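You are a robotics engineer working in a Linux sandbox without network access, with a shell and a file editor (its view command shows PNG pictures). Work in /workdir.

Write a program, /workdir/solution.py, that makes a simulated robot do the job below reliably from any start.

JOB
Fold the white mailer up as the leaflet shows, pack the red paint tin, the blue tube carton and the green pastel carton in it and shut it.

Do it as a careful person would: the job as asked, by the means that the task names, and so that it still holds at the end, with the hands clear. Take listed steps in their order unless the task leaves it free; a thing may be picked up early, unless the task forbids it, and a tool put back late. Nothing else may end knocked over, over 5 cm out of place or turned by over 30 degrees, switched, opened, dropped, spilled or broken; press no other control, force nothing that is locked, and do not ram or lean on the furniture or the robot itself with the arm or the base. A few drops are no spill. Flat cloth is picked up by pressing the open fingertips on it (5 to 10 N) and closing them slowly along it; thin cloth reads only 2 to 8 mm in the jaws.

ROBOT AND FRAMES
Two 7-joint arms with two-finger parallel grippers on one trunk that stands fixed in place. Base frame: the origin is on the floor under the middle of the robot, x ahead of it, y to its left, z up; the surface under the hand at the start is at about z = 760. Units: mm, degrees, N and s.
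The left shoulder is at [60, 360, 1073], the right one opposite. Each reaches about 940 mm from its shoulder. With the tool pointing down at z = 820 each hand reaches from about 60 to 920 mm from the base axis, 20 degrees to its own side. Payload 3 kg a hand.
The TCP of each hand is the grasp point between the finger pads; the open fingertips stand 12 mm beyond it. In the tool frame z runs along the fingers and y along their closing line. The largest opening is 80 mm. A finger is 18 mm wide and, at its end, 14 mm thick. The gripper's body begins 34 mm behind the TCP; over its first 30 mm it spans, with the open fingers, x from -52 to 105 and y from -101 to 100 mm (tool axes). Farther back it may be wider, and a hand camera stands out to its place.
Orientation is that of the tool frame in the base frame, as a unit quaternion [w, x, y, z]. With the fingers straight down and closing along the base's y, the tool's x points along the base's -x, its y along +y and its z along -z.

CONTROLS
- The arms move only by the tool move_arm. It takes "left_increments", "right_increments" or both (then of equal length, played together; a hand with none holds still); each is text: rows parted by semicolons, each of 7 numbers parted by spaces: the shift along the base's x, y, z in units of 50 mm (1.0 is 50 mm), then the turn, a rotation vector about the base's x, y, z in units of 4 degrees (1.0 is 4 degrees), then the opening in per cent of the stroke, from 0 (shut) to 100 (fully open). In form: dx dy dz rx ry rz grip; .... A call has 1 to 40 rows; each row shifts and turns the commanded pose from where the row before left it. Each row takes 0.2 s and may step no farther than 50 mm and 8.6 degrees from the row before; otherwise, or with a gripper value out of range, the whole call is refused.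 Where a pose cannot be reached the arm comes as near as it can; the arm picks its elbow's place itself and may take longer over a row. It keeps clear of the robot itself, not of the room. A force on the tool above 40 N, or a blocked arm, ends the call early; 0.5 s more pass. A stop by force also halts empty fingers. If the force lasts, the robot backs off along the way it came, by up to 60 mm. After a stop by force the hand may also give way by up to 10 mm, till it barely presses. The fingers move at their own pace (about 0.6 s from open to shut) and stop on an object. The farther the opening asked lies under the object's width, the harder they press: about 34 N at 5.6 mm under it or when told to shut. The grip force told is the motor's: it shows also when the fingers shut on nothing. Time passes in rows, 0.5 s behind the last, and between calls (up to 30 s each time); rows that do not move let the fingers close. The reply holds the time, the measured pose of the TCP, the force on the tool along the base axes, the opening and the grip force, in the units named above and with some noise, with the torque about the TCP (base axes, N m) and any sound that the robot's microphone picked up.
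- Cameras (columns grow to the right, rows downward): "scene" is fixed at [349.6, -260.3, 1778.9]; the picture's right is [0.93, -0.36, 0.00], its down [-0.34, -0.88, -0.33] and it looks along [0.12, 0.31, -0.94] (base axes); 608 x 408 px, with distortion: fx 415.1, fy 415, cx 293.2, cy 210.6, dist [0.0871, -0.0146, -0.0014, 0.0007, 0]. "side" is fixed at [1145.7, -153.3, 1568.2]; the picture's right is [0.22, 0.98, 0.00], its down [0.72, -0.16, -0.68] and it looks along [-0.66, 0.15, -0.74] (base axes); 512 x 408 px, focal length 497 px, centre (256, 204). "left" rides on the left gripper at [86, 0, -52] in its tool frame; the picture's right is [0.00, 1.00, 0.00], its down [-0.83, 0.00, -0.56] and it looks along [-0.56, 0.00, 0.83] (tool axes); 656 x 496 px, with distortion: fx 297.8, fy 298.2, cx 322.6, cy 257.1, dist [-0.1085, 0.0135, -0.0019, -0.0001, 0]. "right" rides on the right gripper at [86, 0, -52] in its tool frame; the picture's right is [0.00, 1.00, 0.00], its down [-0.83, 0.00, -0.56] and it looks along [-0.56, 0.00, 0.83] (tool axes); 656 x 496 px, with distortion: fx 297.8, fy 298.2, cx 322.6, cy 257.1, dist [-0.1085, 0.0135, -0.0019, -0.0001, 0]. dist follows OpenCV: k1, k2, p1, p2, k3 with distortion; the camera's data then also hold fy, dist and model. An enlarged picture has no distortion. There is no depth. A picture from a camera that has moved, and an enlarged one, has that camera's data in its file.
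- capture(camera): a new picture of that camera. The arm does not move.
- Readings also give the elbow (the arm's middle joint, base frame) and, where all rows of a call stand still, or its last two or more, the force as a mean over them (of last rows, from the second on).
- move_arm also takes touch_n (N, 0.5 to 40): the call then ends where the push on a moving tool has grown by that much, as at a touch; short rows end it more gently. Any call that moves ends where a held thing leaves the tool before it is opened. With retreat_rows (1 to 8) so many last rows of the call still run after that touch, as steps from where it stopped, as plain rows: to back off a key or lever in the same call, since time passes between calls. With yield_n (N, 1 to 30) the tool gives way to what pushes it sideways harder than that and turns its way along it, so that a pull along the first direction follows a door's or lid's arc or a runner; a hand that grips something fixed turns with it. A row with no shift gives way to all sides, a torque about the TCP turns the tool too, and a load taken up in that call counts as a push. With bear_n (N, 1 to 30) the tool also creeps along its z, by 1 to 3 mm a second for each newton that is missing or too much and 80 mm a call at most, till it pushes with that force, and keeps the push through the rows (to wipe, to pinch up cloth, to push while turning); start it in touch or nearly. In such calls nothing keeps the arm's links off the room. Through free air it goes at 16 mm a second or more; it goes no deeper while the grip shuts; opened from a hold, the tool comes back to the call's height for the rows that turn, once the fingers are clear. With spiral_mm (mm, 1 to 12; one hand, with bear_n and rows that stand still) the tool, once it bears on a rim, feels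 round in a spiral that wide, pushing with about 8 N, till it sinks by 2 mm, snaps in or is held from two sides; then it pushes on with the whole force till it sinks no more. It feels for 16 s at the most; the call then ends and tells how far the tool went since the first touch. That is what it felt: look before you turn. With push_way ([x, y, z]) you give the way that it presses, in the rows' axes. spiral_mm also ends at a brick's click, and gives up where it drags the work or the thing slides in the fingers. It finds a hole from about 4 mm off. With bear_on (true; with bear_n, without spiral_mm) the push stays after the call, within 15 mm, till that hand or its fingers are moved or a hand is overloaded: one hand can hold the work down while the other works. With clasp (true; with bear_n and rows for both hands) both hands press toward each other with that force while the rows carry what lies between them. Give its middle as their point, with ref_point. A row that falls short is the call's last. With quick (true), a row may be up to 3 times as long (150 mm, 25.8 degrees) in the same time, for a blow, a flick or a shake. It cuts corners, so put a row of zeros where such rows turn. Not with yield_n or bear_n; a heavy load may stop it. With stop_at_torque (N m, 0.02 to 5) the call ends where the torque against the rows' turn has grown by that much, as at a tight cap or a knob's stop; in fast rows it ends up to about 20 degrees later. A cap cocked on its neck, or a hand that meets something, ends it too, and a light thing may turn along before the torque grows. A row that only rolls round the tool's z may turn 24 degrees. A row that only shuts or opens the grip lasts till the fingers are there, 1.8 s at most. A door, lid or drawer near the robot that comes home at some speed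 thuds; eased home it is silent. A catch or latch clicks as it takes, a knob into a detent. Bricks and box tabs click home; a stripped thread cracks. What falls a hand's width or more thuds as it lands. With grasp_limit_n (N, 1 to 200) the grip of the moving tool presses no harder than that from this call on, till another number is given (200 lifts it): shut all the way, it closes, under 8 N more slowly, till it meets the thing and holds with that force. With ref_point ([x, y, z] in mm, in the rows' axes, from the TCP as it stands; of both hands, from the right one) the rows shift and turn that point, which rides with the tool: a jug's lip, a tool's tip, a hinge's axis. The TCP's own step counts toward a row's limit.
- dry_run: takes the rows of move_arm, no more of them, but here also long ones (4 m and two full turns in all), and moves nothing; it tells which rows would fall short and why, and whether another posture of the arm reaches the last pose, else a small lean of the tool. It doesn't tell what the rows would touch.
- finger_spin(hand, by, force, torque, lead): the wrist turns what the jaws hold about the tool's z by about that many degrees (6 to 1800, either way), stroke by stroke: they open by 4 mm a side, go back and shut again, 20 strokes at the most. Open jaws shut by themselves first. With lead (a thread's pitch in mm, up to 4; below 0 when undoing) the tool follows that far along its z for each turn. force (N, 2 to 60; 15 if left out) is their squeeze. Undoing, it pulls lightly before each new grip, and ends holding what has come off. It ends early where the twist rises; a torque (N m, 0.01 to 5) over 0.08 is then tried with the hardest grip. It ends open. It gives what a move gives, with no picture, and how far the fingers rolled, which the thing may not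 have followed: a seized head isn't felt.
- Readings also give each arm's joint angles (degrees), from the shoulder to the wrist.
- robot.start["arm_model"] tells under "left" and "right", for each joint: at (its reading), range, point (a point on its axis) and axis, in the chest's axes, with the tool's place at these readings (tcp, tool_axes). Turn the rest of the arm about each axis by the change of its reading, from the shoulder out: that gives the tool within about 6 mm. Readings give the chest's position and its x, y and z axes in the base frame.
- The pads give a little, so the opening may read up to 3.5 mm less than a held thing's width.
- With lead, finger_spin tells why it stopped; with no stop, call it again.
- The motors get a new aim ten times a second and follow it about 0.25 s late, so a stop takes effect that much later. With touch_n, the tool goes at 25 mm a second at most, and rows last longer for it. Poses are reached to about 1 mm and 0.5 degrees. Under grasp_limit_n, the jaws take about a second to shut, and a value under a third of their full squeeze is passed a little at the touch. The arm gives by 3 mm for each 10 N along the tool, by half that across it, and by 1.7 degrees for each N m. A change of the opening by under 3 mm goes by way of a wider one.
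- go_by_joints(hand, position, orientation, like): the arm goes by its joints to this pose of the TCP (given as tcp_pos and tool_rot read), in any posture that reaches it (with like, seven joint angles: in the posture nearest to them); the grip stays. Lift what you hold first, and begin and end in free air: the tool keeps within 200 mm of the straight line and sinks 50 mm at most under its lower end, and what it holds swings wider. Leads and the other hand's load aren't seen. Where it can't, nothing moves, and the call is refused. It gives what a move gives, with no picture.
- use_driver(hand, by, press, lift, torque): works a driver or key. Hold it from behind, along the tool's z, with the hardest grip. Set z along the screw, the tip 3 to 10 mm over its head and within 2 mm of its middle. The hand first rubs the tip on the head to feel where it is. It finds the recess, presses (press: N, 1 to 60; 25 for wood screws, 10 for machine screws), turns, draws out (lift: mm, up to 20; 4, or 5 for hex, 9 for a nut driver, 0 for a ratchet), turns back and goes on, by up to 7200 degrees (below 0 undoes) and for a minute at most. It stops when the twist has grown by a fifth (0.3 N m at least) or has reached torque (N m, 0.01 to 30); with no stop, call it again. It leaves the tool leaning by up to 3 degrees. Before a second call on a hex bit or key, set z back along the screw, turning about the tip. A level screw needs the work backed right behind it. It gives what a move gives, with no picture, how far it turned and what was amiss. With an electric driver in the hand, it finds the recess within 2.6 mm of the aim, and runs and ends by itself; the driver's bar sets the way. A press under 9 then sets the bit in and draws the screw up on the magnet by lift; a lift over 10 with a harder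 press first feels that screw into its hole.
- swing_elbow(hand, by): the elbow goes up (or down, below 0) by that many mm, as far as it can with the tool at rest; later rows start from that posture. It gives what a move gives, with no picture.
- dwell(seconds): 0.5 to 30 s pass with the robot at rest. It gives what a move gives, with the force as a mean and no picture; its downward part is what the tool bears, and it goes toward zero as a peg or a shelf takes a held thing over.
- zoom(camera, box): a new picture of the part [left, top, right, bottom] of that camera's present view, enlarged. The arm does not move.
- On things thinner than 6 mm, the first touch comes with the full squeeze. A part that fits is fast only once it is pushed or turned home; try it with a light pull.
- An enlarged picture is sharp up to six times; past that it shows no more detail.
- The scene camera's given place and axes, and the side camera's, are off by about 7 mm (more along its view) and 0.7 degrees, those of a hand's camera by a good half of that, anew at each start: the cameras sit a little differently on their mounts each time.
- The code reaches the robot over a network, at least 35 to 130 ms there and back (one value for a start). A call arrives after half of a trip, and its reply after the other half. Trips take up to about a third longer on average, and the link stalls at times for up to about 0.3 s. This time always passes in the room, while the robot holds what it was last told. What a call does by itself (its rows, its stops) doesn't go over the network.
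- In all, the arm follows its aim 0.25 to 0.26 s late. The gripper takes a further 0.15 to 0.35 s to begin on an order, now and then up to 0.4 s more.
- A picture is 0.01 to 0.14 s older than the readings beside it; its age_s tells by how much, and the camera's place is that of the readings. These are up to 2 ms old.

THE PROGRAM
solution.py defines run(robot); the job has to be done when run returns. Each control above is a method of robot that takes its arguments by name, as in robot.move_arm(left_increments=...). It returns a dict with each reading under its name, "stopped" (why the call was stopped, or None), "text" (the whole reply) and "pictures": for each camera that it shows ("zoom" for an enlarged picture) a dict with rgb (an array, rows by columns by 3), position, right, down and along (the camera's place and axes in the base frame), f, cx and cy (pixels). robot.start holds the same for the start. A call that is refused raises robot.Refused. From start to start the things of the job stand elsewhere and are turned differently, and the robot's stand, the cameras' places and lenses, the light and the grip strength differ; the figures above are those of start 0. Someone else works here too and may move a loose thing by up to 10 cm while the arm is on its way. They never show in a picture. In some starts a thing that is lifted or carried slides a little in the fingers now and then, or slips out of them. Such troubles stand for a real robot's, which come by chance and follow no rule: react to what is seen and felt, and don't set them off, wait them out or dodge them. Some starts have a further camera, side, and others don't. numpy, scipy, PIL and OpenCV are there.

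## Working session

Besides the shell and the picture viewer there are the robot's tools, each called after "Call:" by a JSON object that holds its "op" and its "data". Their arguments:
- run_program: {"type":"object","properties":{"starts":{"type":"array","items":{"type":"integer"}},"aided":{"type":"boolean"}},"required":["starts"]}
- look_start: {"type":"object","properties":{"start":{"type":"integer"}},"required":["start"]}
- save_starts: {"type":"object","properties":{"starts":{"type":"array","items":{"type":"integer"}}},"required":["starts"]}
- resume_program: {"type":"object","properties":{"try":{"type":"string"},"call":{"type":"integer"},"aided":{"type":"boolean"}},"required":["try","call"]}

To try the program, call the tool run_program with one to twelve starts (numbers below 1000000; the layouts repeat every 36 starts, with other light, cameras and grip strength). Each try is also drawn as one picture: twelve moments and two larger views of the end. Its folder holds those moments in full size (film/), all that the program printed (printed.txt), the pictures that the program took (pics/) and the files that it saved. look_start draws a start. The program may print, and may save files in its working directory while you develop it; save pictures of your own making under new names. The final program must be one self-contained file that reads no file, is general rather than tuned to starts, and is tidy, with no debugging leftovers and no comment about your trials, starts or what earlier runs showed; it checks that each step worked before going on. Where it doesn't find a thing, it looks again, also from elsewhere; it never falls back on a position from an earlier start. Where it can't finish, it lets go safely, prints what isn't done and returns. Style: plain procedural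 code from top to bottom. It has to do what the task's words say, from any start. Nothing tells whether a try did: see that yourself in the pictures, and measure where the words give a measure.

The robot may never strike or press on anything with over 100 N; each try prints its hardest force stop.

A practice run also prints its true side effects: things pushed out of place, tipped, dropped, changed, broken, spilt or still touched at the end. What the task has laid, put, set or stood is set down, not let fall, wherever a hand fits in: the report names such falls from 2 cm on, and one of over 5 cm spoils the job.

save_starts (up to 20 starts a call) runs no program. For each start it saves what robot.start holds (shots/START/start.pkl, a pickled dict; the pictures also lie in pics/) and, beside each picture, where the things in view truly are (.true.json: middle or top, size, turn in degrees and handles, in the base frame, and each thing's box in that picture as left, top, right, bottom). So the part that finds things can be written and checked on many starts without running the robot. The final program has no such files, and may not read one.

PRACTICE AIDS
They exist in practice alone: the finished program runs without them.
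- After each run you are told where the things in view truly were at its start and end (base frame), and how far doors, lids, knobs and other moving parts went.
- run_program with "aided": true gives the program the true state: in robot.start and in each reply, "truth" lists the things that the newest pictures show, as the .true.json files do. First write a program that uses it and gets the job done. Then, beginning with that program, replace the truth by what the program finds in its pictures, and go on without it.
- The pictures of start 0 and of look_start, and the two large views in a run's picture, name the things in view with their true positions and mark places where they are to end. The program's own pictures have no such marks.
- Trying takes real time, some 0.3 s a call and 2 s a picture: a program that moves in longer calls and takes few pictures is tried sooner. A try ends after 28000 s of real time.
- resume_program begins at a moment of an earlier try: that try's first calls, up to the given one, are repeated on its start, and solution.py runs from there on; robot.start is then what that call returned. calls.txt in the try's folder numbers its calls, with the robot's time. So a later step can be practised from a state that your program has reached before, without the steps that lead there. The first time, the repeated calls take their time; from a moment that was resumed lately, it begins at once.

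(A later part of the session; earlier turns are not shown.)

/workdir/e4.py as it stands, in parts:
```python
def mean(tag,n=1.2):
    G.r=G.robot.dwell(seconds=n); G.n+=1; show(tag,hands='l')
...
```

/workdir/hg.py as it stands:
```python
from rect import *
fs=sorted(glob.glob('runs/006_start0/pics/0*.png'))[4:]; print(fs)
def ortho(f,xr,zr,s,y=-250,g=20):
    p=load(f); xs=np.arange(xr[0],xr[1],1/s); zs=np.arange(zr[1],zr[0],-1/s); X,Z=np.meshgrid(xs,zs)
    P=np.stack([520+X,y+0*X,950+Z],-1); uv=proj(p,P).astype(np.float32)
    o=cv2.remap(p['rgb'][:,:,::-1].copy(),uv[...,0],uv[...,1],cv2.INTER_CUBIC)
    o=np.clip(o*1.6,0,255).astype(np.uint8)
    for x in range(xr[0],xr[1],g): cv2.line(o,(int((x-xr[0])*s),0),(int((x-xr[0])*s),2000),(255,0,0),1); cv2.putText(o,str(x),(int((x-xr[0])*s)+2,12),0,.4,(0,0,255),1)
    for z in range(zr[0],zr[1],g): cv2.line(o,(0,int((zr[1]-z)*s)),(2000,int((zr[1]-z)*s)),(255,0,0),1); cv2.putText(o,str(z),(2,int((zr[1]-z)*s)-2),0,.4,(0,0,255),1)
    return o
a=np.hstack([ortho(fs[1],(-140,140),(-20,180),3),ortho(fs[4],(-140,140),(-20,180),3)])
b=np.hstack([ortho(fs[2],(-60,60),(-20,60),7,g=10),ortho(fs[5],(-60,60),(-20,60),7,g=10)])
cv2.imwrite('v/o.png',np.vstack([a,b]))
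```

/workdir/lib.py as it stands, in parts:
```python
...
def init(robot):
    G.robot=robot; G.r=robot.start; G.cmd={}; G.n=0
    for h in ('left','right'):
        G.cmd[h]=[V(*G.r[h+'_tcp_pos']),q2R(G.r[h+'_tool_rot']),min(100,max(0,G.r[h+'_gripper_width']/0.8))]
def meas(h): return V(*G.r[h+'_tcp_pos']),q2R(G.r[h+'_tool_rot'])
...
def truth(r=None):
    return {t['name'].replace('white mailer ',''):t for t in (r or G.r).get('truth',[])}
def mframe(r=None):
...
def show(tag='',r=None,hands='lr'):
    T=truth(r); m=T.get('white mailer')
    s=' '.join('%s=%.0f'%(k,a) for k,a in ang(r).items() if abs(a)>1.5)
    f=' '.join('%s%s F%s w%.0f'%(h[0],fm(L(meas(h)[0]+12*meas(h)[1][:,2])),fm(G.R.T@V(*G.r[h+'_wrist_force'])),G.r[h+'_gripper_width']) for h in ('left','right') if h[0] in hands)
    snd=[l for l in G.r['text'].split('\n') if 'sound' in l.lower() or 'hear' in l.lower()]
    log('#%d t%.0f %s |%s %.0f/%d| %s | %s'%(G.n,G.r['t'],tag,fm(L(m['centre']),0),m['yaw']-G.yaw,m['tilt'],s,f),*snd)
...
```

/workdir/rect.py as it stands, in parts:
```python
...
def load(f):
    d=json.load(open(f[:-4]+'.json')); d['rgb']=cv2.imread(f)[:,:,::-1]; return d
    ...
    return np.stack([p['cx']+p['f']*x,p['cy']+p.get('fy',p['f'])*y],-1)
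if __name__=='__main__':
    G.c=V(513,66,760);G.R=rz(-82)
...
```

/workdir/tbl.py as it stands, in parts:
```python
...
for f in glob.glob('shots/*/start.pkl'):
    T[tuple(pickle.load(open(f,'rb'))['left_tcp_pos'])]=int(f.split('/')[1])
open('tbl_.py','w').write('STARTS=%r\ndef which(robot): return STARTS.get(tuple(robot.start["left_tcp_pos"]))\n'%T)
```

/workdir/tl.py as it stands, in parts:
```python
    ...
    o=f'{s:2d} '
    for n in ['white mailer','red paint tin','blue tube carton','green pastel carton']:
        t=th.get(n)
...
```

```bash
mkdir -p /workdir/rep && cd /workdir && cat > rep/rep.py <<'EOF'
"""Home-made stand-in for the robot + mailer (dev only), built from measured geometry."""
import mujoco, numpy as np, cv2, pickle, copy
from scipy.spatial.transform import Rotation as Rot
from scipy.spatial import ConvexHull
def rect(x0,x1,y0,y1): return [(x0,y0),(x1,y0),(x1,y1),(x0,y1)]
def mir(ps,sx=1,sy=1): return [[(x*sx,y*sy) for x,y in p] for p in ps]
EAR=[[(85,57.3),(130.5,57.3),(134.3,61),(134.3,94.5),(109.5,109),(85,110.5)]]
WING=[[(77,115.5),(85,116.5),(102,126),(115,141),(127,160),(127,193),(77,210.5)]]
TUCK=[[(-72.8,217.5),(72.8,217.5),(72.8,248.5),(69.9,259.5),(61.8,267.6),(50.8,270.5),(-50.8,270.5),(-61.8,267.6),(-69.9,259.5),(-72.8,248.5)]]
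FS=[rect(83.7,88.2,-54,54),rect(79.3,83.7,-17,17),rect(79.3,83.7,39.5,54),rect(79.3,83.7,-54,-39.5)]
# name: parent, pivot, axis, crease length, polys
P={'floor':(None,(0,0),None,0,[rect(-79.3,79.3,-54,54)]+FS+mir(FS,-1)),
 'front wall':('floor',(0,-54),(-1,0,0),170,[rect(-85,-10,-112.5,-54),rect(10,85,-112.5,-54),rect(-10,10,-103,-54)]),
 'back wall':('floor',(0,54),(1,0,0),170,[rect(-85,85,54,113)]),
 'lid':('back wall',(0,113),(1,0,0),155,[rect(-77,77,113,217.5)]),
 'tuck flap':('lid',(0,217.5),(1,0,0),146,TUCK)}
for s,n in((1,'right'),(-1,'left')):
    ax=(0,-s,0)
    P[n+' front ear']=('front wall',(85*s,-84),ax,53,mir(EAR,s,-1))
    P[n+' back ear']=('back wall',(85*s,84),ax,53,mir(EAR,s))
    P[n+' lid wing']=('lid',(77*s,163),ax,95,mir(WING,s))
    P[n+' outer wall']=('floor',(88.2*s,0),ax,108,mir([rect(88.2,147.3,-55.3,55.3)],s))
    P[n+' wall top']=(n+' outer wall',(147.3*s,0),ax,102,mir([rect(147.3,154.2,-51,51)],s))
    P[n+' inner wall']=(n+' wall top',(154.2*s,0),ax,96,mir([rect(154.2,210.3,-48,48)],s))
ITEMS={'red paint tin':((110,44,18),.09,'.8 .1 .1 1'),'blue tube carton':((82,42,17),.04,'.1 .2 .8 1'),'green pastel carton':((52,40,17),.025,'.1 .6 .2 1')}
def f(v): return ' '.join('%.6f'%x for x in np.ravel(v))
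def build(mu_f=.7,mu_c=.45,mu_t=.3,rev=-20):
    meshes=[]
    def mesh(v):
        meshes.append('<mesh name="m%d" vertex="%s"/>'%(len(meshes),f(np.array(v)/1e3))); return 'm%d'%(len(meshes)-1)
    def box(name,lo,hi,extra=''):
        lo,hi=np.minimum(lo,hi),np.maximum(lo,hi)
        return '<geom name="%s" type="box" pos="%s" size="%s" %s/>'%(name,f((lo+hi)/2e3),f((hi-lo)/2e3),extra)
    CARD='density="170" friction="%f .005 .0001" rgba=".95 .95 .9 1"'%mu_c
    def panel(n):
        par,pv,ax,ln,polys=P[n]; o=np.array(pv,float)
        if par is None: s='<body name="floor" pos="0 0 .7615"><joint type="free" armature="1e-5"/>'
        else: s='<body name="%s" pos="%s 0"><joint name="%s" axis="%s" range="%f 180" armature="3e-5" damping=".003" stiffness="1" solreflimit=".004 1" solimplimit=".99 .999 .001"/>'%(n,f((o-P[par][1])/1e3),n,f(ax),rev)
        for i,p in enumerate(polys):
            p=np.array(p,float)-o
            if len(p)==4: s+=box('%s#%d'%(n,i),[*p.min(0),-1.5],[*p.max(0),1.5],CARD)
            else: s+='<geom name="%s#%d" type="mesh" mesh="%s" %s/>'%(n,i,mesh([(*q,z) for q in p for z in(-1.5,1.5)]),CARD)
        if 'inner' in n:
            sg=np.sign(pv[0])
            for k in(1,-1):
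                s+='<body name="%s tab%d"><joint name="%s tab%d" type="slide" axis="%d 0 0" range="-.003 0" stiffness="1500" springref=".0005" damping="3" armature=".01"/>'%(n,k,n,k,sg)
                s+=box('%s tab%d#0'%(n,k),[52*sg,18.5*k,-1.4],[58.8*sg,38*k,1.4],CARD)+'</body>'
        return s+''.join(panel(c) for c in P if P[c][0]==n)+'</body>'
    def hand(h):
        e='priority="2" friction="%f .005 .0001" rgba="%s" mass="%f"'
        s='<body name="%s" gravcomp="1"><freejoint/><inertial pos="0 0 0" mass="2" diaginertia=".01 .01 .01"/>'%h
        s+=box(h+':body',[-20,-100,-110],[20,100,-34],e%(.5,'.7 .75 .8 1',0))+box(h+':block',[-52,-17,-80],[-20,17,-44],e%(.5,'.2 .2 .2 1',0))
        s+=box(h+':cam',[80,-13,-80],[112,13,-48],e%(.5,'.2 .2 .2 1',0))
        s+='<geom name="%s:bar" type="capsule" fromto=".02 0 -.094 .095 0 -.072" size=".007" %s/>'%(h,e%(.5,'.2 .2 .2 1',0))
        s+='<geom name="%s:wrist" type="mesh" mesh="%s" %s/>'%(h,mesh([(46*np.cos(a),46*np.sin(a),z) for a in np.arange(12)*np.pi/6 for z in(-105,-285)]),e%(.5,'.7 .75 .8 1',0))
        for k,nm in((1,'P'),(-1,'N')):
            s+='<body name="%s%s" gravcomp="1"><joint name="%s%s" type="slide" axis="0 %d 0" range="0 .04" damping="60" armature=".3"/><inertial pos="0 0 0" mass=".02" diaginertia="1e-5 1e-5 1e-5"/>'%(h,nm,h,nm,k)
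            s+=box('%s:pad%s'%(h,nm),[-9,0,-5],[9,14.5*k,12],e%(mu_f,'.35 .3 .3 1',0))
            s+='<geom name="%s:fin%s" type="mesh" mesh="%s" %s/>'%(h,nm,mesh([(x*w,y*k,z) for x in(1,-1) for w,y,z in((9,.5,-5),(9,14.5,-5),(10,26,-21),(10.5,26,-34),(10.5,2,-34))]),e%(.5,'.45 .45 .45 1',0))
            s+='</body>'
        return s+'</body>'
    body=panel('floor')+hand('left')+hand('right')
    for n,(sz,m,c) in ITEMS.items():
        body+='<body name="%s"><freejoint/><geom name="%s#0" type="box" size="%s" mass="%f" friction=".4 .005 .0001" rgba="%s"/></body>'%(n,n,f(np.array(sz)/2e3),m,c)
    eq=''.join('<joint joint1="%sP" joint2="%sN" solref=".004 1"/>'%(h,h) for h in('left','right'))
    act=''.join('<position joint="%s%s" kp="12000" forcerange="-34 34"/>'%(h,k) for h in('left','right') for k in 'PN')
    ex=''.join('<exclude body1="%sP" body2="%sN"/>'%(h,h) for h in('left','right'))
    return mujoco.MjModel.from_xml_string('''<mujoco><option timestep=".002" integrator="implicitfast" cone="elliptic" impratio="5" iterations="40" tolerance="1e-7"/>
    <default><geom solref=".004 1" solimp=".99 .999 .0005"/></default><asset>%s</asset><worldbody>
    <geom name="table" type="plane" pos="0 0 .76" size="2 2 .1" priority="1" friction="%f .005 .0001"/>%s</worldbody><contact>%s</contact><equality>%s</equality><actuator>%s</actuator></mujoco>'''%(''.join(meshes),mu_t,body,ex,eq,act))
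def short(n): return ''.join(w[0] for w in n.split()) if ' ' in n else n
class Refused(Exception): pass
HN=('left','right')
class Robot:
    Refused=Refused
    def __init__(s,c=(560,0),yaw=-90,items=((560,380,0),(560,-330,0),(560,-420,0)),**kw):
        s.m=m=build(**kw); s.d=d=mujoco.MjData(m)
        s.J=[n for n in P if n!='floor']; s.jid=np.array([m.joint(n).id for n in s.J]); s.qa=m.jnt_qposadr[s.jid]
        s.ln=np.array([P[n][3] for n in s.J],float); s.mx=np.zeros(len(s.J)); s.rest=np.zeros(len(s.J))
        def put(b,p,q):
            a=m.jnt_qposadr[m.body(b).jntadr[0]]; d.qpos[a:a+7]=[*(np.array(p)/1e3),*q]
        yq=lambda a:[np.cos(np.radians(a)/2),0,0,np.sin(np.radians(a)/2)]
        put('floor',(*c,761.5),yq(yaw))
        for n,it in zip(ITEMS,items): put(n,(it[0],it[1],760+ITEMS[n][0][2]/2),yq(it[2]))
        s.H={}
        for i,(h,p) in enumerate((('left',(537,256,1081)),('right',(551,-193,1064)))):
            put(h,p,(0,0,1,0)); b=m.body(h)
            for k in 'PN': d.qpos[m.joint(h+k).qposadr]=.04
            s.H[h]=dict(b=b.id,qa=m.jnt_qposadr[b.jntadr[0]],va=b.dofadr[0],p=np.array(p)/1e3,q=np.array([0,0,1.,0]),ap=np.array(p)/1e3,aq=np.array([0,0,1.,0]),g=100.,ag=100.,F=np.zeros(3),T=np.zeros(3),bear=None,i=i,lim=34.)
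        s.gn=[m.geom(i).name for i in range(m.ngeom)]
        s.film=[]; s.touch={}; s.ncall=0; s.crease(); mujoco.mj_forward(m,d); s.start=s.reply(None)
    def snap(s): return copy.deepcopy((s.d.qpos.copy(),s.d.time,s.H,s.mx,s.rest,s.ncall))
    def restore(s,st):
        q,s.d.time,s.H,s.mx,s.rest,s.ncall=copy.deepcopy(st); s.d.qpos[:]=q; s.d.qvel[:]=0; s.crease(); mujoco.mj_forward(s.m,s.d); s.start=s.reply(None)
    def crease(s):
        q=np.degrees(s.d.qpos[s.qa]); mx=np.maximum(s.mx,q)
        R=lambda a:np.interp(a,[0,14,22,50,96,114,128,139,144,180],[0,0,4,20,50,61,70,78,83,110])
        s.rest+=R(mx)-R(s.mx); s.mx=mx; a=np.maximum(mx,14)
        el=a-R(a); k=np.interp(a,[14,35,90,180],[1.38,1.35,.85,.8])/el*s.ln
        s.rest=np.minimum(s.rest,q+el)
        s.m.jnt_stiffness[s.jid]=k*1e-3*57.3; s.m.qpos_spring[s.qa]=np.radians(s.rest)
    def tick(s):
        """20 ms"""
        m,d=s.m,s.d; s.crease(); e=np.zeros(3); qi=np.zeros(4); qe=np.zeros(4); Hs=list(s.H.values())
        for H in Hs:
            if H['bear']:
                n,w=H['bear']; w=d.xmat[H['b']].reshape(3,3)[:,2] if w is None else w
                H['p']=H['p']+w*np.clip(1.0*(n+H['F']@w),-10,8)*1e-3*.02
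            H['ag']+=np.clip(H['g']-H['ag'],-3.3,3.3) 
            d.ctrl[2*H['i']:2*H['i']+2]=H['ag']*.0004-(.004 if H['ag']<.5 else 0)
            m.actuator_forcerange[2*H['i']:2*H['i']+2]=(-H['lim'],34)
        for k in range(5):
            for H in Hs:
                H['ap']+=(H['p']-H['ap'])*.033; mujoco.mju_subQuat(e,H['q'],H['aq']); mujoco.mju_quatIntegrate(H['aq'],e,.033)
                a,v=H['qa'],H['va']; R=d.xmat[H['b']].reshape(3,3); z=R[:,2]; dp=H['ap']-d.qpos[a:a+3]
                Fs=6700*dp-3400*z*(z@dp); mujoco.mju_subQuat(e,H['aq'],d.qpos[a+3:a+7])
                d.qfrc_applied[v:v+3]=Fs-150*d.qvel[v:v+3]; d.qfrc_applied[v+3:v+6]=33.8*e-.8*d.qvel[v+3:v+6]
                H['F']=H['F']*.9+.1*d.qfrc_constraint[v:v+3]; H['T']=H['T']*.9+.1*(R@d.qfrc_constraint[v+3:v+6])
            mujoco.mj_step(m,d,2)
    def contacts(s):
        o={}; fo=np.zeros(6)
        for i in range(s.d.ncon):
            c=s.d.contact[i]; a,b=s.gn[c.geom1],s.gn[c.geom2]
            if ':' not in a: a,b=b,a
            if ':' not in a: continue
            mujoco.mj_contactForce(s.m,s.d,i,fo); k=a[0]+a[a.index(':'):]+'>'+short(b.split('#')[0]); o[k]=o.get(k,0)+fo[0]
        return o
    def note(s):
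        for k,v in s.contacts().items(): s.touch[k]=max(s.touch.get(k,0),v)
    def frame(s): s.film.append((s.ncall,s.d.time,s.d.qpos.copy()))
    def wait(s,t):
        for k in range(int(t/.02)):
            s.tick()
            if k%3==0: s.note()
        s.frame()
    def dwell(s,seconds): s.ncall+=1; s.wait(seconds); return s.reply(None)
    def move_arm(s,left_increments=None,right_increments=None,touch_n=None,bear_n=None,push_way=None,bear_on=False,grasp_limit_n=None,quick=False):
        s.ncall+=1
        rows={h:np.array([[float(x) for x in r.split()] for r in t.split(';')]) for h,t in zip(HN,(left_increments,right_increments)) if t}
        n=len(next(iter(rows.values()))); stopped=None
        for h,r in rows.items():
            if n>40 or len(r)!=n or np.linalg.norm(r[:,:3],axis=1).max()>1.001 or np.linalg.norm(r[:,3:6],axis=1).max()>(6 if np.abs(r[:,3:5]).max()<1e-3 else 2.151): raise Refused('rows')
            H=s.H[h]; H['bear']=(bear_n,None if push_way is None else np.array(push_way)/np.linalg.norm(push_way)) if bear_n else None
            if grasp_limit_n: H['lim']=min(34,grasp_limit_n)
        F0={h:s.H[h]['F'].copy() for h in rows}
        for i in range(n):
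            k=10
            if touch_n: k=max(10,int(max(np.linalg.norm(r[i,:3]) for r in rows.values())*100))
            if all(np.abs(r[i,:6]).max()==0 for r in rows.values()): k=max(k,int(max(abs(r[i,6]-s.H[h]['ag']) for h,r in rows.items())/3.3)+(10 if any(r[i,6]!=s.H[h]['g'] for h,r in rows.items()) else 0))
            for j in range(k):
                for h,r in rows.items():
                    H=s.H[h]; H['p']=H['p']+r[i,:3]*.05/k; H['g']=r[i,6]
                    q=np.zeros(4); rv=np.radians(r[i,3:6]*4/k); a=np.linalg.norm(rv)
                    if a>0: mujoco.mju_axisAngle2Quat(q,rv/a,a); o=np.zeros(4); mujoco.mju_mulQuat(o,q,H['q']); H['q']=o
                s.tick()
                if j%3==0: s.note()
                for h in rows:
                    if np.linalg.norm(s.H[h]['F'])>40: stopped='force'
                    elif touch_n and np.linalg.norm(s.H[h]['F']-F0[h])>touch_n: stopped='touch'
                if stopped: break
            s.frame()
            if stopped:
                for h in rows:
                    H=s.H[h]; a=H['qa']; H['p']=s.d.qpos[a:a+3].copy(); H['q']=s.d.qpos[a+3:a+7].copy(); H['bear']=None
                break
        s.wait(.5)
        if not bear_on:
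            for h in rows: s.H[h]['bear']=None
        return s.reply(stopped)
    def reply(s,stopped):
        m,d=s.m,s.d; r=dict(stopped=stopped,text='',t=d.time,pictures={}); T=[]
        for h,H in s.H.items():
            a=H['qa']; r[h+'_tcp_pos']=list(d.qpos[a:a+3]*1e3); r[h+'_tool_rot']=list(d.qpos[a+3:a+7]); r[h+'_wrist_force']=list(H['F']); r[h+'_torque']=list(H['T'])
            r[h+'_gripper_width']=float(sum(d.qpos[m.joint(h+k).qposadr[0]] for k in 'PN')*1e3); r[h+'_finger_force']=float(abs(d.actuator_force[2*H['i']]))
        for b,n in [('floor','white mailer')]+[(n,n) for n in ITEMS]:
            R=d.body(b).xmat.reshape(3,3); T.append(dict(name=n,centre=list(d.body(b).xpos*1e3),yaw=np.degrees(np.arctan2(R[1,0],R[0,0])),tilt=np.degrees(np.arccos(min(1,R[2,2])))))
        for n,q in zip(s.J,np.degrees(d.qpos[s.qa])): T.append(dict(name='white mailer '+n,now=q))
        r['truth']=T; return r
    # ---- drawing
    def faces(s):
        if hasattr(s,'FC'): return s.FC
        m=s.m; s.FC=[]
        for g in range(m.ngeom):
            t=m.geom_type[g]; z=m.geom_size[g]
            if t==0: continue
            if t==7: k=m.geom_dataid[g]; v=m.mesh_vert[m.mesh_vertadr[k]:][:m.mesh_vertnum[k]].astype(float)
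            else:
                if t==3: z=np.array([z[0],z[0],z[1]])
                v=np.array([(a,b,c) for a in(-1,1) for b in(-1,1) for c in(-1,1)])*z
            hull=ConvexHull(v); fs=[]
            for e in hull.equations:
                if any(np.abs(e[:3]-x[0]).max()<2e-3 and abs(e[3]-x[2])<1e-5 for x in fs): continue
                q=v[np.abs(v@e[:3]+e[3])<2e-5]; c=q.mean(0); u=q[0]-c; w=np.cross(e[:3],u); fs.append((e[:3],q[np.argsort(np.arctan2((q-c)@w,(q-c)@u))],e[3]))
            s.FC.append((g,fs))
        return s.FC
    def draw(s,qpos,az,el,centre,scale=1.,size=(400,330),hide=()):
        """az=0 looks along base +x (as the robot does); centre in base mm; scale px/mm"""
        m=s.m; d=s.__dict__.setdefault('d2',mujoco.MjData(m)); d.qpos[:]=qpos; mujoco.mj_kinematics(m,d)
        a,e=np.radians(az),np.radians(el); fw=np.array([np.cos(a)*np.cos(e),np.sin(a)*np.cos(e),-np.sin(e)]); rt=np.array([np.sin(a),-np.cos(a),0]); C=np.stack([rt,np.cross(fw,rt),fw])
        w,h=size; im=np.full((h,w,3),(150,170,150),np.uint8); Z=np.full((h,w),1e9,np.float32); li=np.array([.35,.5,.8])
        if el<2: im[int(h/2+(centre[2]-760)*scale):]=(90,110,90)
        for g,fs in s.faces():
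            if any(x in s.gn[g] for x in hide): continue
            R=d.geom_xmat[g].reshape(3,3); p=d.geom_xpos[g]; col=m.geom_rgba[g,2::-1]*255
            if s.gn[g].startswith('left:'): col=col*(1,.9,.7)
            for n,q,_ in fs:
                nw=R@n; nc=C@nw
                if nc[2]>-1e-3: continue
                u=((q@R.T+p)*1e3-centre)@C.T*scale+(w/2,h/2,0)
                x0,y0=np.maximum(np.floor(u[:,:2].min(0)).astype(int)-1,0); x1,y1=np.minimum(np.ceil(u[:,:2].max(0)).astype(int)+2,(w,h))
                if x1<=x0 or y1<=y0: continue
                mk=np.zeros((y1-y0,x1-x0),np.uint8); pts=np.round((u[:,:2]-(x0,y0))*16).astype(np.int32)
                cv2.fillConvexPoly(mk,pts,1,8,4); cv2.polylines(mk,[pts],True,2,1,8,4)
                z=np.clip(u[0,2]-(nc[0]*(np.arange(x0,x1)-u[0,0])[None]+nc[1]*(np.arange(y0,y1)-u[0,1])[:,None])/nc[2],u[:,2].min(),u[:,2].max())-(mk==2)*.5
                ok=(mk>0)&(z<Z[y0:y1,x0:x1]); Z[y0:y1,x0:x1][ok]=z[ok]; c=col*(.72+.28*(nw@li))
                im[y0:y1,x0:x1][ok]=c; im[y0:y1,x0:x1][ok&(mk==2)]=c*.5
        return im
    def sheet(s,frames,views,centre,cols=4,out='/workdir/v/o.png',**kw):
        ims=[]
        for n,t,q in frames:
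            for v in views:
                im=s.draw(q,*v,np.array(centre,float),**kw); cv2.putText(im,'#%d %.1f'%(n,t),(3,14),0,.5,(0,0,160),1); im[:,-1]=0; im[-1]=0; ims.append(im)
        ims+=[ims[0]*0]*(-len(ims)%cols)
        cv2.imwrite(out,np.vstack([np.hstack(ims[i:i+cols]) for i in range(0,len(ims),cols)]))
if __name__=='__main__':
    import time
    r=Robot(); t=time.time(); r.dwell(2); print(time.time()-t,r.m.body_subtreemass[1],r.d.ncon)
    r.move_arm(left_increments=';'.join(['0 -.4 -.6 0 0 0 50']*8)); print(r.reply(None)['left_tcp_pos'],time.time()-t)
    r.sheet(r.film[-1:],[(0,35),(90,0),(0,89.9)],(600,0,850),cols=3,scale=.8); print(time.time()-t)
EOF
python3 rep/rep.py
```

```text
0.15453457832336426 0.05323965999398772 113
[np.float64(537.0), np.float64(96.19187619941128), np.float64(841.363516422752)] 0.31648755073547363
0.38228273391723633
```

View /workdir/v/o.png

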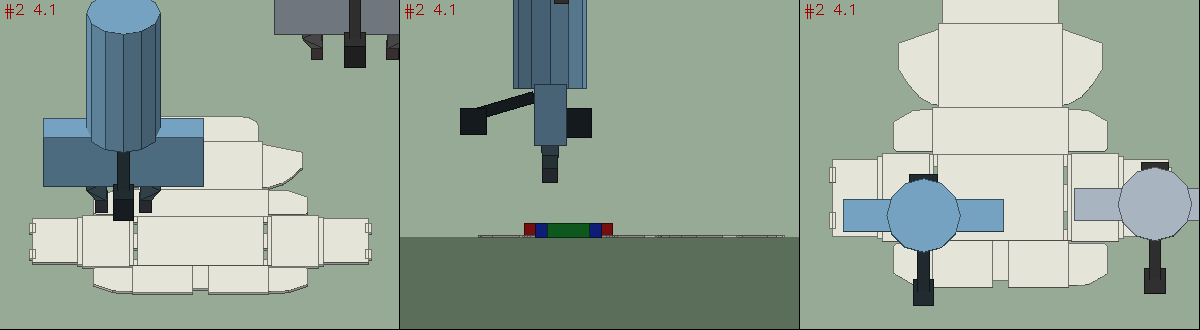

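```bash
cd /workdir && cp v/o.png v/rep0.png && python3 hg.py && python3 -c "
import cv2
im=cv2.imread('v/o.png'); print(im.shape); cv2.imwrite('v/hand.png',cv2.resize(im,None,fx=.75,fy=.75,interpolation=cv2.INTER_AREA))"
```

```text
['runs/006_start0/pics/004_left.png', 'runs/006_start0/pics/005_zoom.png', 'runs/006_start0/pics/006_zoom.png', 'runs/006_start0/pics/008_left.png', 'runs/006_start0/pics/009_zoom.png', 'runs/006_start0/pics/010_zoom.png']
(1160, 1680, 3)
```

View /workdir/v/hand.png

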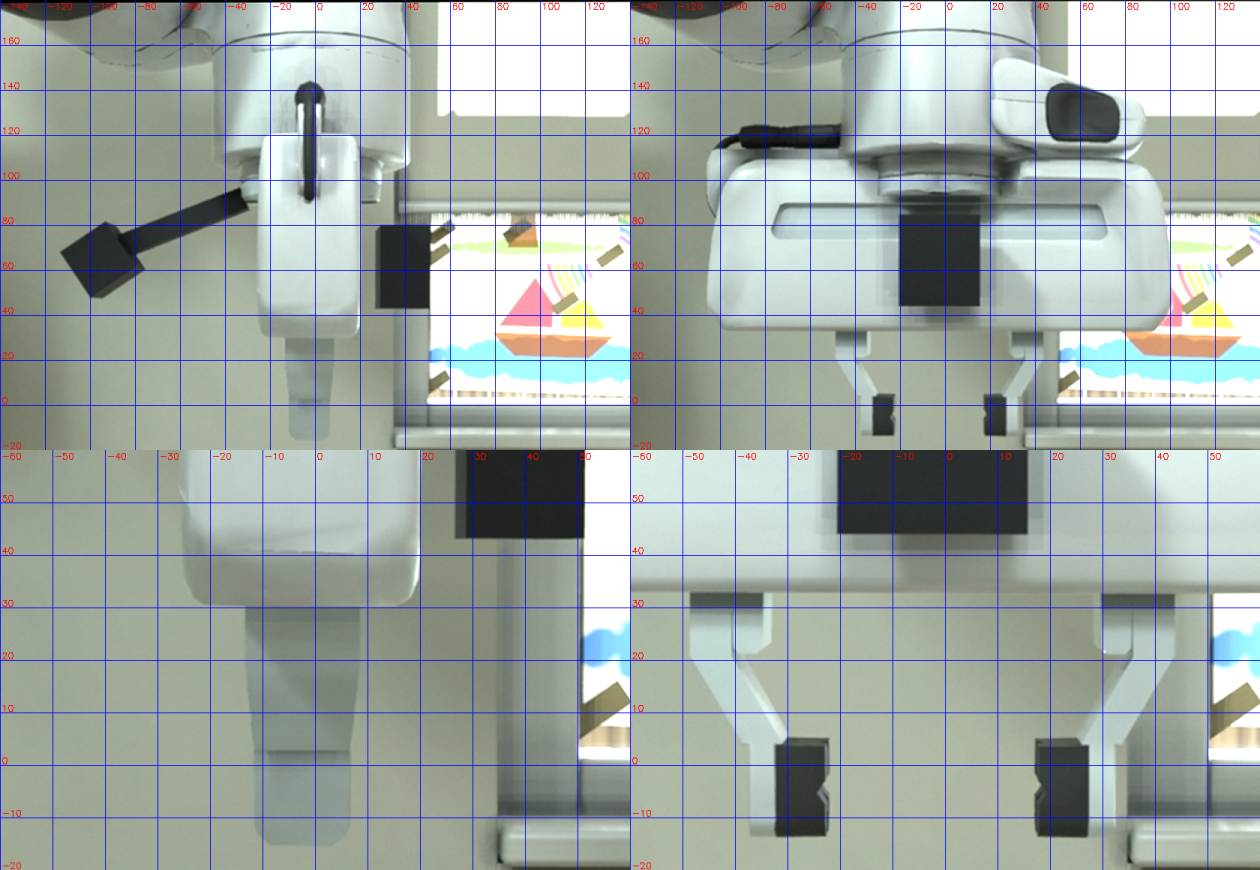

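```bash
cd /workdir && cat > core.py <<'EOF'
import numpy as np, cv2
from scipy.spatial.transform import Rotation as Rot
from types import SimpleNamespace
G = SimpleNamespace()
HAND = {1: 'right', -1: 'left'}
H0 = np.array([[0., -1, 0], [-1, 0, 0], [0, 0, -1]])
def V(*a): return np.array(a, float)
def rx(a): return Rot.from_euler('x', a, degrees=True).as_matrix()
def ry(a): return Rot.from_euler('y', a, degrees=True).as_matrix()
def rz(a): return Rot.from_euler('z', a, degrees=True).as_matrix()
def sin(a): return np.sin(np.radians(a))
def cos(a): return np.cos(np.radians(a))
def q2R(q): return Rot.from_quat([q[1], q[2], q[3], q[0]]).as_matrix()
def meas(s): return V(*G.r[HAND[s] + '_tcp_pos']), q2R(G.r[HAND[s] + '_tool_rot'])
def width(s): return G.r[HAND[s] + '_gripper_width']
def sync(s): G.cmd[s] = (*meas(s), G.cmd[s][2])
def init(robot):
    G.robot = robot; G.r = robot.start; G.n = 0
    G.cmd = {s: (*meas(s), min(80, max(0, width(s)))) for s in HAND}
def pose(s, p, spin=0, tx=0, ty=0, at=(0, 0, 0), grip=None):
    """at: offset from the middle of the fingertips (toward +x, +y, up for the unturned hand)"""
    M = np.diag([s, 1., 1]); T = rx(tx) @ ry(ty) @ rz(spin)
    tcp = V(*p) + T @ (V(0, 0, 12) - V(*at))
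    return G.c + G.R @ M @ tcp, G.R @ M @ T @ H0 @ np.diag([1., s, 1]), grip
def where(s, at=(0, 0, 0)):
    p, R = meas(s); M = np.diag([s, 1., 1]); T = M @ G.R.T @ R @ np.diag([1., s, 1]) @ H0.T
    return M @ G.R.T @ (p - G.c) - T @ (V(0, 0, 12) - V(*at))
def way(s, d): return list(G.R @ V(s * d[0], d[1], d[2]))
def shift(s, d, grip=None): return G.cmd[s][0] + way(s, d), G.cmd[s][1], grip
STAY = (None, None, None)
def expand(cur, wps, step, turn):
    out = []
    for w in wps:
        t = [cur[i] if w[i] is None else w[i] for i in range(3)]
        rv = Rot.from_matrix(t[1] @ cur[1].T).as_rotvec()
        n = max(1, int(np.ceil(max(np.linalg.norm(t[0] - cur[0]) / step, np.degrees(np.linalg.norm(rv)) / turn) - 1e-6)))
        out += [(cur[0] + (t[0] - cur[0]) * k / n, Rot.from_rotvec(rv * k / n).as_matrix() @ cur[1], t[2]) for k in range(1, n + 1)]
        cur = t
    return out
def rows(cur, ps):
    out = []
    for p in ps:
        rv = np.degrees(Rot.from_matrix(p[1] @ cur[1].T).as_rotvec())
        out.append(' '.join('%.5f' % x for x in [*(p[0] - cur[0]) / 50, *rv / 4, p[2] / .8])); cur = p
    return ';'.join(out)
def both(paths, step=40, turn=8, **kw):
    P = {s: expand(G.cmd[s], w, step, turn) for s, w in paths.items()}
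    n = max(len(p) for p in P.values())
    for p in P.values(): p += [p[-1]] * (n - len(p))
    for i in range(0, n, 40):
        G.r = G.robot.move_arm(**{HAND[s] + '_increments': rows(G.cmd[s], P[s][i:i + 40]) for s in P}, **kw); G.n += 1
        for s in P:
            G.cmd[s] = P[s][i:i + 40][-1]
            if G.r['stopped'] or 'bear_n' in kw: sync(s)
        if G.r['stopped']: break
    trace(P, kw)
    return G.r['stopped']
def move(s, *wps, **kw): return both({s: wps}, **kw)
EOF
cat > dev.py <<'EOF'
# ---- dev helpers
np.set_printoptions(precision=1, suppress=True, linewidth=160)
def truth(r=None): return {t['name'].replace('white mailer ',''):t for t in (r or G.r).get('truth',[])}
def mframe():
    m=truth()['white mailer']; G.c=V(m['centre'][0],m['centre'][1],760); G.R=rz(m['yaw']); G.yaw=m['yaw']
def log(*a):
    if hasattr(G.robot,'film'): print(*a)
    else:
        with open('log.txt','a') as f: print(*a,file=f)
def fm(v,d=0): return '('+' '.join('%.*f'%(d,x) for x in v)+')'
def ang(): return {(''.join(w[0] for w in k.split()) if ' ' in k else k):t['now'] for k,t in sorted(truth().items()) if 'now' in t and 'water' not in k}
G.last={}; G.tag=''; G.quiet=False
def trace(P=(),kw={}):
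    if G.quiet: return
    m=truth().get('white mailer'); A=ang()
    s=' '.join('%s=%.0f'%(k,a) for k,a in A.items() if abs(a-G.last.get(k,0))>1.9)
    G.last.update({k:a for k,a in A.items() if abs(a-G.last.get(k,0))>1.9})
    f=' '.join('%s%s F%s'%(HAND[h][0],fm(where(h),1),fm(G.R.T@V(*G.r[HAND[h]+'_wrist_force'])*(h,1,1),1))+(' w%.1f'%width(h) if abs(width(h)-G.cmd[h][2])>1 else '') for h in P)
    e=[l[:60] for l in G.r['text'].split('\n') if 'sound' in l.lower() or 'hear' in l.lower() or 'short' in l.lower()]
    if G.r['stopped']: e.append('STOP '+G.r['stopped'][:30])
    if hasattr(G.robot,'touch'):
        e+=['%s:%.0f'%kv for kv in G.robot.touch.items() if kv[1]>.3 and (kv[0][0] in [HAND[h][0] for h in P] and not ('pad' in kv[0] and kv[1]<12) or ':' in kv[0].split('>')[1])]; G.robot.touch={}
    b='%s%.0f/%.0f'%(fm((G.R.T@(V(*m['centre'])-G.c))-V(0,0,1.5)),(m['yaw']-G.yaw+180)%360-180,m['tilt']) if m else ''
    log('#%d t%.0f %s %s | %s | %s'%(G.n,G.r['t'],G.tag,b.replace('-0','0'),s,f),*e); G.tag=''
def tag(t): G.tag=t
def cap(c):
    G.n+=1
    if not hasattr(G.robot,'film'): return G.robot.capture(camera=c)['pictures'][c]
def state(): log('STATE',' '.join('%s=%.0f'%kv for kv in ang().items()))
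EOF
cat > st1.py <<'EOF'
def press(s, force=20, n=8):
    move(s, *[STAY] * n, bear_n=force, push_way=[0, 0, -1], bear_on=True)

def meet_edge(s, d, force, n=6):
    move(s, shift(s, (0, 0, -14)), step=4, touch_n=2)
    move(s, shift(s, (0, 0, .6)))
    move(s, *[STAY] * n, bear_n=force, push_way=way(s, d))

def front_wall():
    tag('F')
    both({1: [pose(1, (78, 25, 150), 90, grip=80), pose(1, (78, 25, 60), 180), pose(1, (78, 25, 8), 180)],
          -1: [pose(-1, (50, -127, 60), grip=0), pose(-1, (50, -127, 8))]})
    press(1, 22)
    meet_edge(-1, (0, 1, 0), 9)
    x, y, z = where(-1)
    arc = [pose(-1, (x, y + 58.5 * (1 - cos(a)), z + max(0, 58.5 * sin(a) - lag)), tx=b) for a, b, lag in ((5, 0, 2), (15, 0, 5), (25, 5, 7), (35, 10, 7), (45, 15, 7))]
    move(-1, *arc, step=3, bear_n=8, push_way=way(-1, (0, 1, 0)))
    move(-1, *[pose(-1, (x, yy, zz), tx=18) for yy, zz in ((-80, 32), (-52, 30), (-42, 30), (-33, 27), (-28, 20))], step=7)
    move(-1, pose(-1, (x, -40, 32), tx=18), pose(-1, (x, -100, 32), tx=18), pose(-1, (x, -110, 90), tx=10), step=20)

def hold_side(s):
    move(s, pose(s, (170, -17, 110), 90, ty=25, at=(0, -9, 0), grip=40), pose(s, (143, -17, 8), 90, ty=25, at=(0, -9, 0)))
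    press(s, 20)

def back_wall():
    tag('B')
    move(1, shift(1, (0, 0, 90)), pose(1, (100, 150, 120), 90, grip=0), pose(1, (0, 286, 80)))
    hold_side(-1)
    move(1, pose(1, (-20, 285, 8)))
    meet_edge(1, (0, -1, 0), 4)
    x, y, z = where(1)
    arc = [pose(1, (x, y - 216.5 * (1 - cos(a)), z + 216.5 * sin(a) - lag)) for a, lag in ((4, 2), (10, 5), (20, 7), (30, 8), (40, 8))]
    move(1, *arc, step=8, bear_n=3, push_way=way(1, (0, -1, 0)))
    arc = [pose(1, (x, 54 + r * cos(a), 1.5 + r * sin(a)), at=(0, -9, 0), tx=b) for a, r, b in ((50, 205, 0), (60, 203, 0), (70, 202, 0), (80, 200, 0), (90, 200, 0), (100, 198, 0), (110, 195, 0), (120, 190, 0), (130, 185, 0), (140, 180, 0), (146, 180, 0))]
    move(1, *arc, step=15)
    move(1, *arc[-2:2:-1], pose(1, (x, 150, 215)), pose(1, (x, 160, 260)), step=25)
EOF
cat > rr.py <<'EOF'
"""run stages on the replica:  from rr import * ; start(snapshot or None) ; ... ; save(name) ; film(...)"""
import sys,pickle,os; sys.path.insert(0,'/workdir/rep')
import rep
for _f in ['core.py','dev.py']+sorted(f for f in os.listdir('/workdir') if f.startswith('st') and f.endswith('.py')): exec(compile(open('/workdir/'+_f).read(),_f,'exec'))
def start(name=None,**kw):
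    R=rep.Robot(**kw)
    if name: sn,cmd,c,Rm,yaw=pickle.load(open('/workdir/rep/%s.pkl'%name,'rb')); R.restore(sn)
    init(R); mframe(); G.last=ang()
    if name: G.cmd,G.c,G.R,G.yaw=cmd,c,Rm,yaw
    R.ncall=0; return R
def save(name): pickle.dump((G.robot.snap(),G.cmd,G.c,G.R,G.yaw),open('/workdir/rep/%s.pkl'%name,'wb'))
def film(calls,n,views,centre=(0,0,70),cols=4,**kw):
    fr=[f for f in G.robot.film if f[0] in calls]; fr=[fr[int(round(i))] for i in np.linspace(0,len(fr)-1,n)]
    G.robot.sheet(fr,views,G.c+G.R@V(*centre),cols=cols,**kw)
EOF
cat > t1.py <<'EOF'
from rr import *
start(); front_wall(); save('F'); back_wall(); save('B'); state()
film(range(14,19),8,[(70,20)],(0,60,110),scale=.75)
EOF
time python3 t1.py
```

```text
#1 t6 F (0 0 0)0/0 |  | r(78.0 25.0 8.3) F(0.0 0.0 0.0) l(50.0 -127.0 8.0) F(-0.0 0.0 0.0) w-3.4
#2 t8  (0 0 0)0/0 |  | r(78.0 25.0 3.0) F(0.0 0.0 22.5)
#3 t9  (0 0 0)0/0 |  | l(50.0 -127.0 -0.0) F(-0.0 0.0 0.1) w-3.4 STOP touch
#4 t10  (0 0 0)0/0 |  | l(50.0 -127.0 0.6) F(0.0 0.0 0.0) w-3.4
#5 t11  (0 1 0)0/0 |  | l(50.6 -119.8 0.6) F(3.6 -8.6 0.1) w-3.6
#6 t15  (0 3 0)-1/0 | fw=37 | l(50.1 -104.9 35.5) F(1.0 -7.4 0.9) w-3.5
#7 t19  (0 3 0)-1/0 | fw=12 | l(50.4 -26.7 19.5) F(0.0 -0.0 0.0) w-3.4
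#8 t20  (0 3 0)-1/0 |  | l(50.4 -108.6 89.2) F(0.0 -0.0 0.0) w-3.4
#9 t26 B (0 2 0)-1/0 |  | r(0.1 285.9 73.4) F(0.0 0.0 0.0) w-3.4
#10 t30  (0 2 0)-1/0 |  | l(134.8 -15.7 11.7) F(0.0 -0.0 0.0)
#11 t32  (0 2 0)-1/0 |  | l(135.2 -15.7 6.8) F(-3.9 0.0 20.0)
#12 t33  (0 2 0)-1/0 |  | r(-19.9 285.0 1.8) F(0.0 0.0 0.0) w-3.4
#13 t34  (0 2 0)-1/0 |  | r(-20.0 285.0 -0.0) F(0.0 -0.0 0.1) w-3.4 STOP touch
#14 t34  (-1 2 0)-1/0 |  | r(-20.0 285.0 0.6) F(0.0 -0.0 0.0) w-3.4
#15 t36  (-1 2 0)-1/0 |  | r(-19.8 282.2 0.6) F(1.1 3.7 0.0) w-3.5
#16 t41  (-1 1 0)-2/0 |  | r(-20.0 231.4 131.7) F(0.0 0.0 0.0) w-3.4
#17 t48  (-1 1 0)-2/0 |  | r(-19.8 -86.6 102.3) F(0.0 0.0 0.0) w-3.4
#18 t52  (-1 1 0)-2/0 |  | r(-19.8 159.5 259.8) F(0.0 0.0 0.0) w-3.4
STATE bw=-0 fw=12 lbe=-0 lfe=-0 liw=-0 llw=-0 low=-0 lwt=0 lid=1 rbe=-0 rfe=-0 riw=0 rlw=-0 row=-0 rwt=-0 tf=-0
real	0m3.963s
user	0m3.950s
sys	0m0.084s
```

```bash
cd /workdir && cat runs/016_start39/log.txt | cut -c1-200 | head -12; cat runs/015_start39/log.txt | cut -c1-200 | head -20; cat e3.py
```

```text
#0 t16 start |(0 0 3) 0/1| fw=3 | l(52.9 -110.0 24.4) F(-0.5 0.1 0.5) w0 r(-1.0 15.8 7.7) F(2.7 7.5 22.9) w80
#1 t17 let go |(-1 -0 3) 0/1| fw=3 | l(56.0 -124.4 25.3) F(0.9 -0.4 0.3) w0
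#3 t20 edge |(-1 -0 3) 0/1| fw=3 | l(57.1 -122.1 3.4) F(1.0 -9.0 1.2) w0
#4 t24 arc |(-1 -0 3) 0/1| fw=42 | l(56.6 -107.5 38.1) F(0.3 -4.9 -0.4) w0
#6 t27 sweep |(-1 -0 3) 0/1| fw=66 | l(55.2 -81.9 36.0) F(4.6 -8.6 11.7) w0
#7 t29 back |(-1 -0 3) 0/1| fw=44 | l(56.1 -101.3 25.6) F(0.1 -1.4 -0.2) w0
#9 t32 sweep |(-1 -0 3) 0/1| fw=96 | l(54.8 -60.9 29.0) F(-0.6 -5.2 -0.5) w0
#10 t34 back |(-1 -0 3) 0/1| fw=50 | l(55.6 -100.8 25.5) F(0.2 0.7 -0.6) w0
#12 t38 sweep |(-1 -0 3) 0/1| fw=114 | l(55.6 -51.0 29.8) F(-0.7 -3.6 1.0) w0
#13 t39 back |(-1 -0 3) 0/1| fw=61 | l(56.0 -100.6 26.1) F(0.5 0.6 -0.2) w0
#15 t44 sweep |(-1 -0 3) 0/1| fw=128 | l(55.4 -40.8 30.6) F(-0.7 -3.6 0.3) w0
#16 t45 back |(-1 -1 3) 0/1| fw=70 | l(55.3 -101.9 26.1) F(0.1 0.0 -0.3) w0
STOPPED stopped in row 3 (right hand): the force on the tool passed its limit at 40 N (the readings are from after the
STOPPED stopped in row 6 (left hand): the force on the tool changed by as much as was asked; the commanded pose now li
#6 t10 edge |(-1 -1 3) 1/1|  | l(55.7 -121.9 0.7) F(0.8 -8.8 1.6) w0 r(-1.7 14.4 7.6) F(3.9 8.7 23.0) w80
#7 t12 arc 6 |(-1 -1 3) 1/1| fw=5 | l(55.8 -121.7 5.6) F(2.2 -9.8 -0.8) w0
#8 t14 arc 12 |(-1 -1 3) 1/1| fw=11 | l(55.8 -120.8 11.7) F(3.0 -10.6 -1.5) w0
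#9 t16 arc 24 |(-1 -0 3) 1/1| fw=23 | l(55.4 -117.3 23.4) F(3.1 -11.0 0.1) w0
#10 t19 arc 36 |(-2 -0 3) 1/1| fw=36 | l(54.8 -110.7 35.7) F(2.2 -9.2 1.0) w0
#11 t21 arc 48 |(-2 -0 3) 1/1| fw=45 | l(54.7 -105.1 43.2) F(0.5 -4.8 -0.4) w0
#12 t23 arc 60 |(-2 -1 3) 1/1| fw=20 | l(54.1 -89.8 51.1) F(-0.6 0.5 0.4) w0
#14 t27 under |(-2 -1 3) 1/1| fw=20 | l(54.2 -79.1 31.0) F(-0.3 -0.6 0.0) w0
#15 t28 back |(-2 -1 3) 1/1| fw=20 | l(55.9 -114.7 24.8) F(0.4 -0.3 -0.6) w0
#17 t32 sweep |(-1 -2 3) 1/1| fw=19 | l(55.5 -63.6 24.4) F(0.3 0.6 0.1) w0
#18 t34 back |(-1 -2 3) 1/1| fw=17 | l(55.9 -107.2 23.9) F(-0.6 -0.2 -0.1) w0
#20 t37 sweep |(-1 -2 3) 1/1| fw=17 | l(55.0 -52.4 23.2) F(0.2 0.9 -0.3) w0
#21 t39 back |(-1 -2 3) 1/1| fw=16 | l(54.6 -107.0 23.5) F(-1.1 -0.7 0.3) w0
#23 t44 sweep |(-1 -2 3) 1/1| fw=16 | l(55.0 -42.9 23.7) F(-0.5 -0.3 1.0) w0
#24 t45 back |(-1 -2 3) 1/1| fw=16 | l(54.3 -108.6 24.5) F(-0.4 -1.2 0.5) w0
#26 t49 sweep |(-2 -4 3) 1/1| fw=16 | l(54.9 -33.6 24.5) F(0.1 0.7 -1.0) w0
#27 t51 back |(-2 -4 3) 1/1| fw=16 | l(55.4 -109.5 23.4) F(-0.6 -0.0 -0.1) w0
#28 t56 dwell |(-2 -4 3) 1/1| fw=16 | l(55.4 -109.5 23.4) F(0.6 0.7 -0.1) w0
def mean(tag,n=1.5):
    G.r=G.robot.dwell(seconds=n); G.n+=1; show(tag,hands='l')
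def run(robot):
    init(robot); mframe()
    F,tl={3:(7,-1),39:(10,-1),75:(14,-1),111:(10,-8)}[which(robot)]
    B=G.R@rx(tl)@rz(90)@DOWN
    B2=G.R@rx(15)@rz(90)@DOWN
    Rh=G.R@rx(-25)@rz(270)@DOWN
    X=55
    move(right=[(tip((0,14,120),Rh),Rh,100)],left=[(tip((X,-160,120),B),B,0)])
    move(left=[(tip((X,-131,6),B),B,0)],right=[(tip((0,14,10),Rh),Rh,100)])
    r=move(right=[(),()],bear_n=25,bear_on=True); mframe()
    r=move(left=[(tip((X,-127,-5),B),)],step=2,touch_n=2)
    z=L(meas('left')[0]+12*B[:,2])[2]
    move(left=[(tip((X,-123.5,z+.3),B),)])
    r=move(left=[()]*6,bear_n=F,push_way=list(G.R[:,1])); show('edge')
    sync('left'); p=L(meas('left')[0]+12*B[:,2]); y=p[1]; z=p[2]
    P=lambda a:(tip((X,y+58.5*(1-np.cos(np.radians(a))),z+58.5*np.sin(np.radians(a))),B),)
    for a in (6,12,24,36,48,60):
        r=move(left=([P(a-8),P(a-4)] if a>12 else [])+[P(a),(),(),()],step=3,bear_n=F if a<40 else 5,push_way=list(G.R[:,1])); show('arc %d'%a,hands='l')
        if ang().get('fw',0)<2: return
    sync('left')
    move(left=[(tip((X,-80,30),B2),B2)],step=4); mean('under')
    move(left=[(tip((X,-115,25),B2),)],step=12); show('back',hands='l')
    for yy in (-63,-53,-43,-33):
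        move(left=[(tip((X,yy,25),B2),)],step=10); mean('sweep')
        move(left=[(tip((X,-108,25),B2),)],step=16); show('back',hands='l')
    mean('dwell',4)
```

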